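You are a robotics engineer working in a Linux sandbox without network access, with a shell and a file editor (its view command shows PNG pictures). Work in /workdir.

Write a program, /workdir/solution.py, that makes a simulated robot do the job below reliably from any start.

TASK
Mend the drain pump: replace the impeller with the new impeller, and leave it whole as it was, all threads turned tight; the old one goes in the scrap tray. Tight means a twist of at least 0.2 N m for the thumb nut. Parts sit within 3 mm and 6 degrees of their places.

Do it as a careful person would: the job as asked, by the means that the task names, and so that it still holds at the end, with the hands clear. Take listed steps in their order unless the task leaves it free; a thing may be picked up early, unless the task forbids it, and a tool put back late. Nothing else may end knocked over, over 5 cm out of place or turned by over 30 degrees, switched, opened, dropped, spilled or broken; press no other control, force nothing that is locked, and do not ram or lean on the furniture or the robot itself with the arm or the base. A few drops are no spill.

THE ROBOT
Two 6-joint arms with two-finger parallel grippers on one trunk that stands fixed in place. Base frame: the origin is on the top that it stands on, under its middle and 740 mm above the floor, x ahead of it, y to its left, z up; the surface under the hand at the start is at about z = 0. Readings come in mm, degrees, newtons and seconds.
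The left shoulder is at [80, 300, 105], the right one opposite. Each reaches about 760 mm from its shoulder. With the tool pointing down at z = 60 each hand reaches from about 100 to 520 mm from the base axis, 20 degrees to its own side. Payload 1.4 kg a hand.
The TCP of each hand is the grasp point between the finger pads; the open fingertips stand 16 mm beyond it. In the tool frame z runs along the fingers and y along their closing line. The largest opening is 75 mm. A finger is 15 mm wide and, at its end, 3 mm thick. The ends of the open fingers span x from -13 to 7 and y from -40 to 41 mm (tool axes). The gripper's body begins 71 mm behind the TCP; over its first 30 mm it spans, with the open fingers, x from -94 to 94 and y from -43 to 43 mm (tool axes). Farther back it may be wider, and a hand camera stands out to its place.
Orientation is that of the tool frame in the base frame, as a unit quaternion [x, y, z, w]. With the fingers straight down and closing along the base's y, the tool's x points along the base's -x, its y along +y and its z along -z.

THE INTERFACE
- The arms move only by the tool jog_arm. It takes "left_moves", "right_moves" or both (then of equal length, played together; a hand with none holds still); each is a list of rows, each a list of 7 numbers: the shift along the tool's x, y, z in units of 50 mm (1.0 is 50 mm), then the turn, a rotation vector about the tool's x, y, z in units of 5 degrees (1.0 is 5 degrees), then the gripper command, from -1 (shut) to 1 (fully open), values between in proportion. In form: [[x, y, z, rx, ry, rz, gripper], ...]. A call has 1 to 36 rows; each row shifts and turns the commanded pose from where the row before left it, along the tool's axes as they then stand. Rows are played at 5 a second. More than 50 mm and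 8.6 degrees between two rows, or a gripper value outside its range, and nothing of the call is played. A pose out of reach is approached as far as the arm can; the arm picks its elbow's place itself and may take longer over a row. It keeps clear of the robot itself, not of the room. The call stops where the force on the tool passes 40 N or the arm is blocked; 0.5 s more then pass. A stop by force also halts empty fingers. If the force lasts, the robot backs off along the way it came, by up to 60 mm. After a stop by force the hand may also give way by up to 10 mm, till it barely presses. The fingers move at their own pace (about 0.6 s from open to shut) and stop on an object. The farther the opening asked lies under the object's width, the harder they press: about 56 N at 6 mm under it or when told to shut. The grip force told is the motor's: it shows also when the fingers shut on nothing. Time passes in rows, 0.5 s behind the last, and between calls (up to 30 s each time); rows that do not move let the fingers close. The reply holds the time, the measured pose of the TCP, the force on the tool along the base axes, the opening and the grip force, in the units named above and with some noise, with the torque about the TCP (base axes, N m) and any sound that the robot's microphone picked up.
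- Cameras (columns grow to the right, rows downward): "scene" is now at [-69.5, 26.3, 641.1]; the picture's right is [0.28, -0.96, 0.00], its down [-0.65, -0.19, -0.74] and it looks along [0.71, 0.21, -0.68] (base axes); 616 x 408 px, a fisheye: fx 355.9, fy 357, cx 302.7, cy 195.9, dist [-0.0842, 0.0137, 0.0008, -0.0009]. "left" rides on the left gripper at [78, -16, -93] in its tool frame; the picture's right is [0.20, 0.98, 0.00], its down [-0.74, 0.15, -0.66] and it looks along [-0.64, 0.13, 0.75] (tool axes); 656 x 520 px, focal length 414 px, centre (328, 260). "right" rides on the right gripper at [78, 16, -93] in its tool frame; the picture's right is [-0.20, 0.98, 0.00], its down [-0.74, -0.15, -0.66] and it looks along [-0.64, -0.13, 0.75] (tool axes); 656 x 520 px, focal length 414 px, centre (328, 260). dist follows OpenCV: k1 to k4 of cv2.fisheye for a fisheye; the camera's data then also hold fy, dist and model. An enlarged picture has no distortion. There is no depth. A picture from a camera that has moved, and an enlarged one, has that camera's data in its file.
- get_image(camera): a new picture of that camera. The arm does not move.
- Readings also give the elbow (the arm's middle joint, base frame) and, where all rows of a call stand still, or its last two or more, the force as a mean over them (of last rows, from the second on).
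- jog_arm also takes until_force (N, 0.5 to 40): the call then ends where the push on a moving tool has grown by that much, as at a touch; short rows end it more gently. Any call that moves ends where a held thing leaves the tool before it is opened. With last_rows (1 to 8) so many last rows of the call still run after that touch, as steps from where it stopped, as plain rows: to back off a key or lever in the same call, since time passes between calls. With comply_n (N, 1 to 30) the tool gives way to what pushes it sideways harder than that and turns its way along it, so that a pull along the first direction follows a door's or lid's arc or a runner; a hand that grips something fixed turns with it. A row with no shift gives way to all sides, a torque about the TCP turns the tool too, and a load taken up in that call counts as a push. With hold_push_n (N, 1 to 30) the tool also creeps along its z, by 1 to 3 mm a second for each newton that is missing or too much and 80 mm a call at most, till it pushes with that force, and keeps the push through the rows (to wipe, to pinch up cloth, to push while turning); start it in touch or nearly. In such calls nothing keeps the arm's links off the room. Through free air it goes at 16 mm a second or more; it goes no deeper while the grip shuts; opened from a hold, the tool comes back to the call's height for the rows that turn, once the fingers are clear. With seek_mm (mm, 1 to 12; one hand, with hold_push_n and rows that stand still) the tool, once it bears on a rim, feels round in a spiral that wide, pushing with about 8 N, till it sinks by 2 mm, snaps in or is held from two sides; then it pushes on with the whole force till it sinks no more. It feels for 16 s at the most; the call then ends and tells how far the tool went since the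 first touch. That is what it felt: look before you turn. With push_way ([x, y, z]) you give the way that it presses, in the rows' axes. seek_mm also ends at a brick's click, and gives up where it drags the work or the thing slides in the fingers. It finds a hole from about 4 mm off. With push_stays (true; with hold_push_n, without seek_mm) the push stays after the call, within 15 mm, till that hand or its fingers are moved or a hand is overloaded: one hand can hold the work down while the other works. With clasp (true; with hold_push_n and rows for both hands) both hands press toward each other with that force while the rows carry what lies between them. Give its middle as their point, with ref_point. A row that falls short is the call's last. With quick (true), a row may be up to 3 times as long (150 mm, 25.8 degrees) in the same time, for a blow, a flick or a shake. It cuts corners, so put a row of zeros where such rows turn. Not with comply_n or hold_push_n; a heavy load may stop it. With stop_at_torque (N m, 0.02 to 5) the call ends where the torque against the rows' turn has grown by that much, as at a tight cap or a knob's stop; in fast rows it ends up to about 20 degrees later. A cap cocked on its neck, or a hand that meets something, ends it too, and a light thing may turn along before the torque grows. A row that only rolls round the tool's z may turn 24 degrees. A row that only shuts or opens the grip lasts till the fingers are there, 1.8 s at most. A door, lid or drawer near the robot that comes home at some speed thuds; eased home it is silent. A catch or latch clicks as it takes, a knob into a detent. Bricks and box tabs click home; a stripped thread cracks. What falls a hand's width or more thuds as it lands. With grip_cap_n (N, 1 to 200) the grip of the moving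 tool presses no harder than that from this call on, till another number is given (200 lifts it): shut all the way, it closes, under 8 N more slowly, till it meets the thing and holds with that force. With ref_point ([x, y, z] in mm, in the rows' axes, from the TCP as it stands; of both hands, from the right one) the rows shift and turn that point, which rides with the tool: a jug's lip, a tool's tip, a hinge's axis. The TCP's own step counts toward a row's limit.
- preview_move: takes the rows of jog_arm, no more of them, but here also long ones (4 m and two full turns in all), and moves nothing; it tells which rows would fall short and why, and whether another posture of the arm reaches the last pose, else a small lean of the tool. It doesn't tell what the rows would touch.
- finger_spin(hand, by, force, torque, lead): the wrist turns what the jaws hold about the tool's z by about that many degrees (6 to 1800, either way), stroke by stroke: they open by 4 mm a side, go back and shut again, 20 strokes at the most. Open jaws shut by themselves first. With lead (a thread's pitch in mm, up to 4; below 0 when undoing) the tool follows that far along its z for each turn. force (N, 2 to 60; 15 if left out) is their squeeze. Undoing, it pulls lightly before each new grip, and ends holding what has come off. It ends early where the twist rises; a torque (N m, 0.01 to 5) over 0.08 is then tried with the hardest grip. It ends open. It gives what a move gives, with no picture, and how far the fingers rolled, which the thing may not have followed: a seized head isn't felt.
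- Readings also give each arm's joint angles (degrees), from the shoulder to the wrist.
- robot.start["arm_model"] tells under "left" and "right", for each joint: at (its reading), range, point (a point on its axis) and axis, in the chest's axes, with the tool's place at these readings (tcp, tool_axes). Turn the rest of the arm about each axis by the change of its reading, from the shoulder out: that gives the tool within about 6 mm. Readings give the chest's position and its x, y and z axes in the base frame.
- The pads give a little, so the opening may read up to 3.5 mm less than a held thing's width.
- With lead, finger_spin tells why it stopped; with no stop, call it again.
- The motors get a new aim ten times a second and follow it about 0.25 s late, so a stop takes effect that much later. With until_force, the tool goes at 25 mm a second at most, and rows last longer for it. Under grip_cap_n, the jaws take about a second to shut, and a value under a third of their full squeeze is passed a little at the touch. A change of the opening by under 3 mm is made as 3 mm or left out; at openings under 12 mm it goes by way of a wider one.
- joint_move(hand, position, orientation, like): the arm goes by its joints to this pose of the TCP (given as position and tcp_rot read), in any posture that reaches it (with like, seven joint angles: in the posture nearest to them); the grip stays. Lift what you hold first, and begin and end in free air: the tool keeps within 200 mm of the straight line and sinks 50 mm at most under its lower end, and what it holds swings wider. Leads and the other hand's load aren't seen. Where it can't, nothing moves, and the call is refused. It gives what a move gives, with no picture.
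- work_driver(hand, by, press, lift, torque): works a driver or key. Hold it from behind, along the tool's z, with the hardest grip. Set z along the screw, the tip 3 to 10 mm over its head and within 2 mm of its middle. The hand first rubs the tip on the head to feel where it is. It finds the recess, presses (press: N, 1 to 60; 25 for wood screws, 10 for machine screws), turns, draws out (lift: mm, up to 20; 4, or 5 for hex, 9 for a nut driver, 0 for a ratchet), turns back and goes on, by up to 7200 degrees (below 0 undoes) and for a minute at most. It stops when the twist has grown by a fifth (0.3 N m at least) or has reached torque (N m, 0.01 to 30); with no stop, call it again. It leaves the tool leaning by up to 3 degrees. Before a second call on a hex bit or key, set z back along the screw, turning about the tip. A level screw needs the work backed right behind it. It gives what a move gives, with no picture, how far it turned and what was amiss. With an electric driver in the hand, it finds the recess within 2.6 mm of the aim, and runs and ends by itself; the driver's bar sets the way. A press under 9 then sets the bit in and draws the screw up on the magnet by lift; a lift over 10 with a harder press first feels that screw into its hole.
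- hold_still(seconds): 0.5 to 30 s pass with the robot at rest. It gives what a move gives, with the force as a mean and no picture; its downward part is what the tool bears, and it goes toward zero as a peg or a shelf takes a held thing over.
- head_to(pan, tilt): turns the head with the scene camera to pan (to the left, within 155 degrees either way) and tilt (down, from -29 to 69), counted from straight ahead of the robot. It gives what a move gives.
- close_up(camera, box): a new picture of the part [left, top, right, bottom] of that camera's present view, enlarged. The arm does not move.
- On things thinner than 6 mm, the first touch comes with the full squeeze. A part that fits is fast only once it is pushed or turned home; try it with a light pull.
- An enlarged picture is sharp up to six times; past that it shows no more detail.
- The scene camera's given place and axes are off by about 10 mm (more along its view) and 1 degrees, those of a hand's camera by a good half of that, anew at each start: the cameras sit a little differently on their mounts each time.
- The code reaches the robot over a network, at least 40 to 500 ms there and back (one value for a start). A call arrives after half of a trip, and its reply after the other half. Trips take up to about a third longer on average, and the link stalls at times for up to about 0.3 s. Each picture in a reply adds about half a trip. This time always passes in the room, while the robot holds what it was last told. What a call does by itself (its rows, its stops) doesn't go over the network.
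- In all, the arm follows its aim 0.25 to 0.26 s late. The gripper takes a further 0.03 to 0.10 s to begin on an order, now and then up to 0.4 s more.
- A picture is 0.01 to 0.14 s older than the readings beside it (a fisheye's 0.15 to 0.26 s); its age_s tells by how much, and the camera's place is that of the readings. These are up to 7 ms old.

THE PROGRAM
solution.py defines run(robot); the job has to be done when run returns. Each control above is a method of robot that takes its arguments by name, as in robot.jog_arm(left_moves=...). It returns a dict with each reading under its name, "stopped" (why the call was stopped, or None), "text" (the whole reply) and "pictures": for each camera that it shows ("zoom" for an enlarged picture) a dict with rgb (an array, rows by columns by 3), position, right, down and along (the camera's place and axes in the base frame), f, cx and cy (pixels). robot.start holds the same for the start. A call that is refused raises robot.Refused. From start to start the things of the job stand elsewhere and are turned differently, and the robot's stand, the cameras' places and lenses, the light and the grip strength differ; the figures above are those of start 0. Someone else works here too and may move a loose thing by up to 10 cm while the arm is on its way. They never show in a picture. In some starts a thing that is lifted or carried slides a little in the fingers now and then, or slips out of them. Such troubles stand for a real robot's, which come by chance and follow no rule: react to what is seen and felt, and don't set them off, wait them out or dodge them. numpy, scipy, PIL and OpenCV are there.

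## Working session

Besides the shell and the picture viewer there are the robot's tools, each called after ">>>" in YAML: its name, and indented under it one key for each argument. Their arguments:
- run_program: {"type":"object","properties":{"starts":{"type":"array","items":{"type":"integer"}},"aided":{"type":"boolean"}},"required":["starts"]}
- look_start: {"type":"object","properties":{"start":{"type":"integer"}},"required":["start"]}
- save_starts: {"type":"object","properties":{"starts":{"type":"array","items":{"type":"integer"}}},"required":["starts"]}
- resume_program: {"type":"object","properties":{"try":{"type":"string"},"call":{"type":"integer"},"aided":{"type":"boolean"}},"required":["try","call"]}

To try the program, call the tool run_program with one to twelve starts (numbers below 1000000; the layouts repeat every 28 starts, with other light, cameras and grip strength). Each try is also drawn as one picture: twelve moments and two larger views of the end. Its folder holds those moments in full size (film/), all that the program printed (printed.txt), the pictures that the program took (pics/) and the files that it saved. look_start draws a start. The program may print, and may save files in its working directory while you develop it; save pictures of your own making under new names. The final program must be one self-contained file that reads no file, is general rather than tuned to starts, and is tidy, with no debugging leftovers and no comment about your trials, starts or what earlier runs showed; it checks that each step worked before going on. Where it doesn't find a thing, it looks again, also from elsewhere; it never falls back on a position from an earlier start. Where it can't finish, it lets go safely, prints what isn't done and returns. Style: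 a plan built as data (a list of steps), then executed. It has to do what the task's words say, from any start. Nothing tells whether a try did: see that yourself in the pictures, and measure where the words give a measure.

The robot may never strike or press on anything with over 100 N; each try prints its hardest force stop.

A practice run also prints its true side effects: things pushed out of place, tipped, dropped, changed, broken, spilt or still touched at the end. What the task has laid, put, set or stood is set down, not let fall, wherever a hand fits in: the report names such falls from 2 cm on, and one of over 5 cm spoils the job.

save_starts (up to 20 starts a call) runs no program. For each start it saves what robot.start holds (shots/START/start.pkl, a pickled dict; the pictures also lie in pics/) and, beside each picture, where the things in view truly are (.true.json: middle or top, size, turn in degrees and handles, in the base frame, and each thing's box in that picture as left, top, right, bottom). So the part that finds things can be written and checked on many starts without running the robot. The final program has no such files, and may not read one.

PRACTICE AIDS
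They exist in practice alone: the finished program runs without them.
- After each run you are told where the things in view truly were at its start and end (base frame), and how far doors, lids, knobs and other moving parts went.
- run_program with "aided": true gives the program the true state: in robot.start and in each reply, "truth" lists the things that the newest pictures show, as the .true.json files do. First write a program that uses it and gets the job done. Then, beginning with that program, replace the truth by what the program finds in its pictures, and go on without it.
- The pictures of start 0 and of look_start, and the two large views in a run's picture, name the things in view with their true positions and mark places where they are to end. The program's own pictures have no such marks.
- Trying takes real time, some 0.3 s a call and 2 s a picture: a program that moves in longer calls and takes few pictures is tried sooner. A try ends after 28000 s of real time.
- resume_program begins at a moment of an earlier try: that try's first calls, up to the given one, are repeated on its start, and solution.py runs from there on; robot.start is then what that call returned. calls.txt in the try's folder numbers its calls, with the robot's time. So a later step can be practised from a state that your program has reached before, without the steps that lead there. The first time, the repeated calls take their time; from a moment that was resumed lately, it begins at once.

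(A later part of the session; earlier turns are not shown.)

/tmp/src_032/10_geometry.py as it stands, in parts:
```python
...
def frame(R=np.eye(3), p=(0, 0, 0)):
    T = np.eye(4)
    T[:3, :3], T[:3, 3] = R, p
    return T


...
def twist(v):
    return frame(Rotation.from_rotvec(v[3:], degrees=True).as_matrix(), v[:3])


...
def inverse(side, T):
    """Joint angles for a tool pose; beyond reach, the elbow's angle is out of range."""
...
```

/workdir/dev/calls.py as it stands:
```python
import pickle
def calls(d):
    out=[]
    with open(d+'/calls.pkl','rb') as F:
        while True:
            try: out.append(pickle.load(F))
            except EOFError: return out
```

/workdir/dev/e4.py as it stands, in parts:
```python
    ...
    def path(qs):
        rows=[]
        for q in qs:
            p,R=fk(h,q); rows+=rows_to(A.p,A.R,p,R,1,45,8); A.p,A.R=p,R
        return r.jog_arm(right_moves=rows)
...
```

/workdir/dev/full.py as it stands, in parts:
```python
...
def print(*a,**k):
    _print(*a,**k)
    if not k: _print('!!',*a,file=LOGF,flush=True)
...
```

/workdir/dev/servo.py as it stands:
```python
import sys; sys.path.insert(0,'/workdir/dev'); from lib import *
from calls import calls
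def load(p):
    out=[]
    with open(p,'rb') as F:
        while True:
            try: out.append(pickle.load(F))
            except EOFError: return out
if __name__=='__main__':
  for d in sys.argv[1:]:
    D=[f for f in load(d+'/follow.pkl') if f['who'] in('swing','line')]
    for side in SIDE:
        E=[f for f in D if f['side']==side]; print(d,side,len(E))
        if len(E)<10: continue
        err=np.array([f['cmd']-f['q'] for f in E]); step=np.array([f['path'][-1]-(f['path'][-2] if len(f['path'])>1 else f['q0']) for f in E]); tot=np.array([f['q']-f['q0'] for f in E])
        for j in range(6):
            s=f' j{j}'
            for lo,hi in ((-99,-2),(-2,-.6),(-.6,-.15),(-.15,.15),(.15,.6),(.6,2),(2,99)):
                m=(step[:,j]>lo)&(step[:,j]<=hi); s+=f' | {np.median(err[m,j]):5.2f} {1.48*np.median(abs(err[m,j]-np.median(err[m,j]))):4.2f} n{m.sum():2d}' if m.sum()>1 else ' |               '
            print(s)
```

```bash
cd /workdir && cat dev/replay.py dev/offline.py | head -80; cat > dev/cmds.py <<'E'
import sys,pickle,numpy as np
sys.path.insert(0,'/workdir/dev')
import glob
src=''.join(open(f).read() for f in sorted(glob.glob('/workdir/src/*.py')))
exec(src)
np.set_printoptions(precision=2,suppress=True,linewidth=200)
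def load(p):
    out=[]
    with open(p,'rb') as F:
        while True:
            try: out.append(pickle.load(F))
            except EOFError: return out
def series(d):
    """(n, side, command joints, reached joints, rows, reply)"""
    cmd={}; out=[]
    for n,name,k,e in load(d+'/calls.pkl'):
        if name=='joint_move':
            s=k['hand']; cmd[s]=frame(Rotation.from_quat(k['orientation']).as_matrix(),k['position'])
        elif name=='jog_arm':
            s='left' if 'left_moves' in k else 'right'
            if s not in cmd: continue
            for r in k[s+'_moves']: cmd[s]=cmd[s]@twist(np.array(r[:6])*[50,50,50,5,5,5])
        else: continue
        q=inverse(s,frame(Rotation.from_quat(e[s+'_tcp_rot']).as_matrix(),e[s+'_position']))
        out.append((n,s,inverse(s,cmd[s]),q,len(k.get(s+'_moves',[])),e))
    return out
if __name__=='__main__':
    a,b=int(sys.argv[2]),int(sys.argv[3]); last={}
    for n,s,c,q,rows,e in series(sys.argv[1]):
        if a<=n<=b and s in last: print(n,s[0],rows,'asked',c-last[s],'went',q-last[s],'lag',c-q, np.array(e[s+'_position']))
        last[s]=q
    print(q)
E
python dev/cmds.py runs/033_start40 518 570
```

```text
import sys; sys.path.insert(0,'/workdir/dev'); from lib import *
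from servo import load
from calls import calls
import glob
def pics(d):
    """call number -> picture file"""
    files=sorted(glob.glob(d+'/pics/*.png')); files=[f for f in files if not os.path.basename(f).startswith('000_')]
    ns=[n for n,name,k,e in calls(d) if name in('get_image','close_up')]
    assert len(ns)==len(files),(len(ns),len(files)); return dict(zip(ns,files))
def picture(f,s):
    p=Picture(loadpic(f)); p.camera=forward(s['side'],s['q']+s['offsets'])@s['eye']; hide_gripper(p,inv(s['eye']),s['width']); return p
import sys; sys.path.insert(0,'/workdir/dev'); from lib import *
def restore(path):
    d=pickle.load(open(path,'rb')); m=Mechanic.__new__(Mechanic); m.robot=None; m.things=the_things(); m.pump=m.things['pump']; m.head_error=d['head_error']; m.table_end=d['table_end']; m.arms=[]; m.setbacks=0; m.chance=np.random.default_rng(0); m.head_error=m.head_error if m.head_error.ndim==2 else shift(*m.head_error)
    for a in d['arms']: x=Arm.__new__(Arm); x.play=np.zeros(6); x.dead_ends=[]; x.__dict__.update(a); x.robot=None; m.arms.append(x)
    for n,t in d['things'].items():
        m.things[n].__dict__.update(t); m.things[n].on={None:None,'left':m.arms[0],'right':m.arms[1],**m.things}[t['on']]
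    return m
518 l 10 asked [-19.27  -5.23 -18.64  18.71   1.17  12.98] went [-18.59  -5.12 -19.71  18.57   0.83  13.51] lag [-0.68 -0.11  1.07  0.13  0.34 -0.54] [204.2  40.1 191.7]
520 l 4 asked [-11.78   0.66   3.63   2.74   2.92  -2.92] went [-10.39   0.65   2.74   2.65   2.96  -1.46] lag [-1.39  0.01  0.9   0.1  -0.04 -1.46] [243.5  91.2 173.2]
522 l 1 asked [-1.16 -1.47  2.86 -2.74 -1.06 -1.31] went [-0.11 -0.2   1.82 -1.76 -0.63 -0.28] lag [-1.05 -1.27  1.05 -0.99 -0.43 -1.03] [243.3  89.8 166.2]
524 l 1 asked [-0.84 -0.65  0.    1.02 -0.   -0.77] went [ 0.12 -0.02 -0.06  0.9   0.14  0.  ] lag [-0.97 -0.63  0.06  0.12 -0.14 -0.77] [240.8  92.4 166.2]
525 l 1 asked [-1.   -0.72  0.   -0.59 -0.   -0.93] went [ 0.01 -0.02  0.   -0.09  0.05  0.  ] lag [-1.01 -0.7  -0.   -0.51 -0.05 -0.93] [241.1  92.2 166.3]
526 l 1 asked [-1.12 -0.13  0.   -0.72 -0.   -1.05] went [-0.05  0.07 -0.04 -0.28 -0.02 -0.05] lag [-1.07 -0.2   0.04 -0.44  0.02 -1.  ] [242.2  91.3 166.3]
527 l 1 asked [-1.27 -0.58  0.    0.6  -0.   -1.14] went [-0.11 -0.06  0.02  0.38  0.18 -0.13] lag [-1.16 -0.52 -0.02  0.21 -0.18 -1.01] [241.9  93.4 166.3]
529 l 1 asked [-0.78 -0.61  0.   -0.57 -0.   -0.19] went [ 0.28  0.   -0.02 -0.03  0.26  0.5 ] lag [-1.06 -0.62  0.02 -0.54 -0.26 -0.7 ] [241.3  92.6 166.4]
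530 l 1 asked [-0.81 -0.74  0.   -0.7  -0.   -0.79] went [-0.17 -0.03 -0.01 -0.01 -0.15 -0.15] lag [-0.64 -0.71  0.01 -0.69  0.15 -0.64] [241.7  92.9 166.6]
531 l 1 asked [-0.97 -0.13  0.   -0.84 -0.   -0.85] went [ 0.09  0.07 -0.02 -0.3   0.02  0.09] lag [-1.06 -0.2   0.02 -0.53 -0.02 -0.94] [242.3  91.5 166.5]
532 l 1 asked [-1.11 -0.6   0.    0.61 -0.   -1.03] went [ 0.03 -0.06 -0.    0.47  0.31 -0.12] lag [-1.14 -0.54  0.    0.14 -0.31 -0.91] [241.6  93.6 166.6]
534 l 1 asked [-0.6  -0.11  0.   -0.61 -0.   -0.28] went [ 0.07  0.05 -0.06 -0.08 -0.19  0.09] lag [-0.67 -0.17  0.06 -0.52  0.19 -0.37] [241.3  92.5 166.7]
535 l 1 asked [-0.79 -0.1   0.   -0.66 -0.   -0.34] went [-0.02 -0.01 -0.02  0.01  0.03  0.19] lag [-0.78 -0.09  0.02 -0.68 -0.03 -0.53] [241.3  92.5 166.8]
536 l 1 asked [-0.94 -0.08  0.   -0.8  -0.   -0.82] went [-0.11  0.02 -0.02  0.01 -0.02 -0.06] lag [-0.83 -0.1   0.02 -0.81  0.02 -0.76] [241.7  92.8 166.8]
537 l 1 asked [-1.09 -0.08  0.   -0.05 -0.   -0.97] went [-0.1  -0.08  0.08 -0.06  0.13 -0.11] lag [-1.    0.   -0.08  0.   -0.13 -0.85] [242.3  93.5 166.8]
539 l 1 asked [-0.65 -0.1   0.   -0.48 -0.   -0.36] went [ 0.18  0.02 -0.02 -0.01  0.08  0.38] lag [-0.82 -0.12  0.02 -0.47 -0.08 -0.73] [241.7  92.8 166.8]
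540 l 1 asked [-0.76 -0.1   0.   -0.04 -0.   -0.93] went [-0.16 -0.07  0.05 -0.02 -0.13  0.01] lag [-0.6  -0.03 -0.05 -0.02  0.13 -0.94] [241.9  93.2 166.9]
541 l 1 asked [-0.91 -0.07  0.   -0.49 -0.   -1.09] went [-0.09  0.12 -0.1   0.08 -0.07 -0.08] lag [-0.82 -0.19  0.1  -0.57  0.07 -1.01] [242.2  93.3 166.8]
542 l 1 asked [-1.05 -0.09  0.    0.02 -0.   -1.25] went [ 0.03 -0.07  0.03 -0.02  0.14 -0.14] lag [-1.09 -0.02 -0.03  0.04 -0.14 -1.11] [242.4  93.6 167. ]
544 l 1 asked [-0.    2.36  0.   -0.   -0.   -0.  ] went [ 0.3   1.16 -0.01  0.2  -0.06  0.26] lag [-0.3   1.2   0.01 -0.2   0.06 -0.26] [241.3  92.1 161.8]
545 l 1 asked [-1.32 -2.6   3.44 -3.74 -1.52 -1.58] went [-0.34 -2.11  2.05 -2.11 -0.38 -0.66] lag [-0.99 -0.49  1.39 -1.63 -1.14 -0.92] [241.7  93.2 162.3]
546 l 1 asked [-1.25 -0.01  2.41 -2.6  -1.22 -0.98] went [-0.29 -0.42  0.54 -0.54 -0.37 -0.03] lag [-0.96  0.41  1.87 -2.06 -0.86 -0.95] [241.9  93.5 161.8]
547 l 1 asked [-0.96  0.86  2.87 -2.97 -0.86 -0.95] went [ 0.04 -0.62  0.75 -0.74  0.05  0.03] lag [-1.    1.48  2.12 -2.24 -0.9  -0.99] [241.7  93.6 161.3]
549 l 1 asked [-0.95  2.51 -3.58  3.02 -0.93 -0.91] went [-0.09  2.26 -2.99  2.85 -0.12 -0.08] lag [-0.87  0.25 -0.59  0.18 -0.81 -0.84] [242.4  93.  164.3]
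551 l 1 asked [-0.61 -1.01  0.   -0.6  -0.   -0.28] went [ 0.28 -0.08 -0.09 -0.09  0.36  0.48] lag [-0.88 -0.93  0.09 -0.51 -0.36 -0.76] [242.3  92.1 165.1]
552 l 1 asked [-0.65 -0.99  0.   -0.63 -0.   -0.88] went [ 0.02 -0.28  0.02 -0.25 -0.01 -0.03] lag [-0.67 -0.7  -0.02 -0.38  0.01 -0.85] [242.7  91.5 166.4]
553 l 1 asked [-0.82 -0.87  0.    0.59 -0.   -1.03] went [-0.02 -0.06 -0.16  0.58 -0.06 -0.12] lag [-0.8  -0.81  0.16  0.01  0.06 -0.91] [241.4  93.  167.2]
554 l 1 asked [-0.97  0.08  0.   -0.6  -0.   -1.09] went [-0.19  0.1  -0.05 -0.05 -0.05 -0.18] lag [-0.79 -0.03  0.05 -0.54  0.05 -0.91] [242.4  93.2 167. ]
556 l 1 asked [-0.58  0.01  0.   -0.55 -0.   -0.78] went [ 0.24 -0.04  0.07 -0.08  0.22  0.21] lag [-0.82  0.05 -0.07 -0.47 -0.22 -1.  ] [241.9  92.7 166.9]
557 l 1 asked [-0.72 -0.02  0.   -0.7  -0.   -1.04] went [-0.02  0.01 -0.01 -0.   -0.   -0.02] lag [-0.7  -0.04  0.01 -0.7   0.   -1.03] [242.   92.7 166.9]
558 l 1 asked [-0.87 -0.02  0.   -0.84 -0.   -1.19] went [ 0.03 -0.04  0.03 -0.04  0.14 -0.14] lag [-0.9   0.02 -0.03 -0.79 -0.14 -1.05] [242.3  92.9 167. ]
559 l 1 asked [-0.96 -0.    0.   -0.97 -0.   -1.17] went [-0.04  0.14 -0.12  0.09 -0.07 -0.14] lag [-0.92 -0.14  0.12 -1.06  0.07 -1.03] [242.5  92.8 166.9]
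561 l 1 asked [-0.54  0.01  0.   -0.06 -0.   -0.23] went [-0.   -0.04 -0.01 -0.01 -0.05  0.37] lag [-0.54  0.04  0.01 -0.05  0.05 -0.6 ] [242.2  92.5 167.1]
562 l 1 asked [-0.69  0.05  0.   -0.05 -0.   -0.84] went [-0.05  0.02  0.06  0.02 -0.08 -0.14] lag [-0.64  0.03 -0.06 -0.07  0.08 -0.69] [242.1  92.8 166.7]
563 l 1 asked [-0.87 -0.03  0.   -0.55 -0.   -0.94] went [-0.1   0.02 -0.04  0.01 -0.01  0.01] lag [-0.77 -0.05  0.04 -0.56  0.01 -0.95] [242.5  93.  166.8]
564 l 1 asked [-1.03 -0.01  0.   -0.67 -0.   -1.09] went [-0.07  0.02  0.04 -0.    0.09 -0.04] lag [-0.96 -0.03 -0.04 -0.66 -0.09 -1.06] [242.9  93.5 166.5]
566 l 1 asked [-0.53 -0.06  0.   -0.53 -0.   -0.73] went [ 0.28  0.02 -0.09  0.06  0.06  0.12] lag [-0.81 -0.08  0.09 -0.59 -0.06 -0.85] [242.   92.6 166.8]
567 l 1 asked [-0.69  0.01  0.   -0.64 -0.   -0.94] went [0. 0. 0. 0. 0. 0.] lag [-0.69  0.01  0.   -0.64 -0.   -0.94] [242.   92.6 166.8]
568 l 1 asked [-0.84  0.01  0.   -0.79 -0.   -1.09] went [-0.11  0.   -0.   -0.01 -0.02 -0.  ] lag [-0.73  0.01  0.   -0.78  0.02 -1.08] [242.4  92.9 166.8]
569 l 1 asked [-0.99  0.01  0.   -0.94 -0.   -1.24] went [-0.04 -0.01  0.   -0.14  0.17 -0.17] lag [-0.95  0.02 -0.   -0.79 -0.17 -1.07] [243.4  93.  166.9]
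[-28.92 -18.11 112.42  75.64  90.47   1.06]
```

```bash
cd /workdir && cat > dev/lagmean.py <<'E'
import sys; sys.path.insert(0,'/workdir/dev')
from cmds import *
for d in sys.argv[1:]:
    S=series(d); print('##',d)
    for side in 'left','right':
        s=[x for x in S if x[1]==side]
        for i in range(0,len(s),40):
            blk=s[i:i+41]
            if len(blk)<8: continue
            out=[]
            for j in range(6):
                up=[b[2][j]-b[3][j] for a,b in zip(blk,blk[1:]) if b[3][j]-a[3][j]>.6]
                dn=[b[2][j]-b[3][j] for a,b in zip(blk,blk[1:]) if b[3][j]-a[3][j]<-.6]
                out.append(f'{np.median(up) if up else np.nan:5.2f}/{np.median(dn) if dn else np.nan:5.2f}')
            print(side[0],blk[0][0],*out)
E
python dev/lagmean.py runs/033_start40 runs/033_start72; python - <<'E'
import sys; sys.path.insert(0,'/workdir/dev')
from cmds import *
for n,name,k,e in load('/workdir/runs/033_start40/calls.pkl'):
    if name=='joint_move': print(n,k,e['text'][-400:])
E
```

```text
## runs/033_start40
l 7 -0.04/-0.08  0.16/-0.50  0.55/-0.54  0.37/-0.45 -0.67/ 0.08  0.39/-0.30
l 67 -0.02/-0.19  0.37/ 0.46  0.38/-0.66  0.46/-0.36  0.04/-0.62  0.32/-0.64
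l 117 -0.09/-0.23 -0.17/ 0.43 -0.30/-1.38  1.12/ 0.45 -0.43/-0.55  0.27/-0.59
l 167 -0.35/-0.44  0.79/-0.17  0.12/-0.54  0.41/-0.85 -0.23/-0.76  0.13/-0.81
l 217 -0.41/-0.77  0.49/-0.48  0.48/-0.63  0.56/-0.55  0.17/-0.68 -0.47/-0.91
l 270 -0.49/-0.96  0.29/-0.97  0.85/-0.40  0.48/-0.81  0.31/-1.14 -0.22/-0.75
l 323 -0.70/-1.00  0.46/-0.78  0.46/-0.62  0.33/-0.78 -0.36/-0.83 -0.78/-0.82
l 376   nan/  nan  0.45/-0.19  1.43/-0.32  0.11/-1.00   nan/  nan   nan/  nan
l 428 -0.64/-0.84  0.52/ 0.13  0.79/-0.64  0.21/-0.85  0.16/-1.03 -0.20/-1.40
l 480 -0.51/-1.04  0.02/-0.62  0.73/-0.11  0.14/-0.70 -0.04/-0.43 -0.28/-1.46
l 532   nan/  nan  0.52/-0.09  1.53/-0.51  0.03/-1.52   nan/  nan   nan/-0.92
l 584   nan/  nan  0.77/-0.31  1.30/-0.84  0.18/-1.85   nan/  nan   nan/  nan
l 635   nan/  nan  0.08/-0.67  1.53/-0.11 -0.26/-1.88   nan/  nan   nan/  nan
l 687 -0.68/  nan  0.08/-0.73  1.12/ 0.47 -0.29/-1.35  0.31/  nan -0.64/-0.73
l 739   nan/  nan -0.01/-0.78  0.94/ 0.07 -0.38/-1.17   nan/  nan -0.52/  nan
l 790   nan/  nan  0.04/-0.69  1.59/ 0.06 -0.17/-1.45   nan/  nan -0.76/-1.03
l 841   nan/  nan -0.06/-0.81  1.66/ 0.11 -0.42/-1.86   nan/  nan   nan/-1.24
l 892 -0.65/  nan  0.04/-0.97  1.80/ 0.64 -0.33/-1.66   nan/-0.85   nan/-1.00
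l 945   nan/  nan -0.04/-1.26  1.90/ 0.66 -0.21/-1.66   nan/  nan   nan/  nan
l 995   nan/  nan -0.10/-1.13  1.64/ 0.72 -0.39/-1.45   nan/  nan   nan/  nan
l 1046   nan/  nan  0.03/-0.77  1.71/ 0.65 -0.49/-1.47   nan/  nan   nan/-0.87
l 1097 -0.68/-1.10 -0.01/-0.72  1.51/ 0.50 -0.43/-1.82   nan/-0.77 -0.65/-1.39
l 1149   nan/  nan -0.08/-0.97  1.37/ 0.68 -0.37/-1.36   nan/  nan   nan/  nan
l 1199   nan/  nan -0.01/-1.11  1.83/ 0.70 -0.48/-1.88   nan/  nan   nan/  nan
l 1250   nan/  nan  0.14/-0.84  1.70/ 0.46 -0.43/-1.62   nan/  nan   nan/-0.78
l 1301   nan/-0.81 -0.01/-0.70  1.97/ 0.62 -0.61/-1.96  0.17/-0.51 -0.22/-0.92
l 1353   nan/  nan  0.03/-1.08  1.54/ 0.69 -0.60/-1.50   nan/  nan   nan/-0.95
l 1403   nan/-0.91 -0.05/-0.87  1.55/ 0.66 -0.55/-1.87  0.32/  nan -0.48/  nan
l 1454   nan/-1.38  0.29/-0.55  1.11/-0.29 -0.04/-1.54   nan/-0.97   nan/-1.05
## runs/033_start72
r 50  0.13/-0.18  0.35/-0.49  0.34/-0.72  0.72/-0.56  0.10/-0.07  0.13/-0.49
r 128  0.12/-0.44  0.21/-0.57  0.78/-0.38  0.37/-0.77  0.16/-0.15  0.13/-0.60
r 178  0.04/-0.49  0.07/ 0.28   nan/-2.21  0.15/ 1.25  0.29/-0.36 -0.07/-0.84
r 230 -0.09/-0.62  0.30/-0.22  0.44/-0.69  0.38/-0.69  0.11/-0.83 -0.35/-0.81
r 278  0.14/-0.05  0.60/-0.09  0.66/-0.34  0.24/-1.14  0.37/ 0.20  0.18/-0.76
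r 329  0.38/-0.30  0.62/-0.14  0.84/-0.11  0.07/-1.29  0.54/-0.50  0.46/-0.48
r 381  0.21/-0.40  0.60/-0.23  0.98/-0.07 -0.19/-1.28  0.06/-0.55  0.14/-0.71
r 437  0.27/-0.04  0.53/-0.52  0.93/-0.15 -0.38/-1.14  0.12/-0.25  0.47/-0.58
r 488  0.23/-0.39  0.80/-0.56  0.90/ 0.11 -0.24/-1.37  0.32/-0.60  0.22/-0.56
r 541   nan/  nan  0.61/ 0.04  1.57/-0.21 -0.49/-1.96   nan/  nan   nan/  nan
r 592   nan/  nan  0.78/ 0.17  1.44/-0.29 -0.41/-1.68   nan/  nan   nan/  nan
r 645  0.19/  nan  1.11/-0.31  0.98/-0.27 -0.36/-1.45   nan/-0.28   nan/-0.55
r 698   nan/  nan  0.91/-0.27  1.32/-0.36 -0.21/-1.62   nan/  nan   nan/  nan
r 751   nan/  nan  0.81/-0.23  1.06/-0.56 -0.16/-1.35   nan/  nan  0.11/-0.36
r 804   nan/-0.47  0.86/-0.02  1.10/-0.53 -0.00/-1.26  0.29/  nan  0.02/  nan
r 859   nan/  nan  0.89/-0.25  1.08/-0.75 -0.11/-1.26   nan/  nan   nan/  nan
r 911  0.34/-0.24  0.50/-0.36  0.83/-0.26 -0.07/-0.87  0.04/-0.38  0.24/-0.59
r 964  0.36/-0.25  0.55/  nan  0.44/ 1.67  0.21/-0.18  0.26/-0.51  0.52/-0.40
r 1011  0.20/-0.24  0.32/-0.38  0.62/-0.80  0.34/-0.72 -0.91/-0.53  0.81/-0.31
r 1069  0.36/-0.08  0.31/ 0.22  0.05/-0.73 -0.92/ 0.39 -0.75/-0.50  0.93/-0.18
r 1120  0.48/-0.34  0.43/-0.54  0.49/-0.53  0.45/-0.60  0.37/-0.27  0.65/-0.03
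7 {'hand': 'left', 'like': [0.6, 4.1, 0.0, 100.7, 75.4, 89.3, 0.6], 'position': [306.3, 294.99999999999994, 123.50000000000003], 'orientation': [1.2222929880143642e-18, 0.9999800005999799, -0.005999880003599942, -0.001999960001199969]} ion: [398.0, -294.6, 120.4]
right_tcp_rot: [0.002, 1.0, 0.005, -0.012]
right_force: [-0.4, 0.0, -0.5]
right_moment: [0.04, -0.03, -0.01]
right_width: 75.0
right_grip_force: 0.1
right_joint angles: [0.5, 26.1, 0.0, 73.7, 81.6, 89.3, 0.7]
right_elbow: [196.0, -298.9, 341.9]
chest position: [-0.1, 0.1, 105.1]
chest axes: [[1.0, 0.0, 0.0], [0.0, 1.0, 0.0], [0.0, 0.0, 1.0]]
head pan, tilt: [-0.1, 60.0]
9 {'hand': 'right', 'like': [0.5, 26.1, 0.0, 73.7, 81.6, 89.3, 0.7], 'position': [398.0, -294.6, 120.40000000000006], 'orientation': [0.0009999150108359646, 0.9999150108359649, 0.004999575054179799, -0.011998980130031613]} osition: [398.0, -294.5, 120.4]
right_tcp_rot: [0.001, 1.0, 0.005, -0.012]
right_force: [-0.4, 0.9, 0.5]
right_moment: [0.03, 0.04, 0.0]
right_width: 75.0
right_grip_force: 0.2
right_joint angles: [0.5, 26.1, 0.0, 73.7, 81.6, 89.3, 0.7]
right_elbow: [196.0, -298.9, 341.9]
chest position: [-0.1, 0.1, 105.1]
chest axes: [[1.0, 0.0, 0.0], [0.0, 1.0, 0.0], [0.0, 0.0, 1.0]]
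head pan, tilt: [-0.1, 60.0]
```

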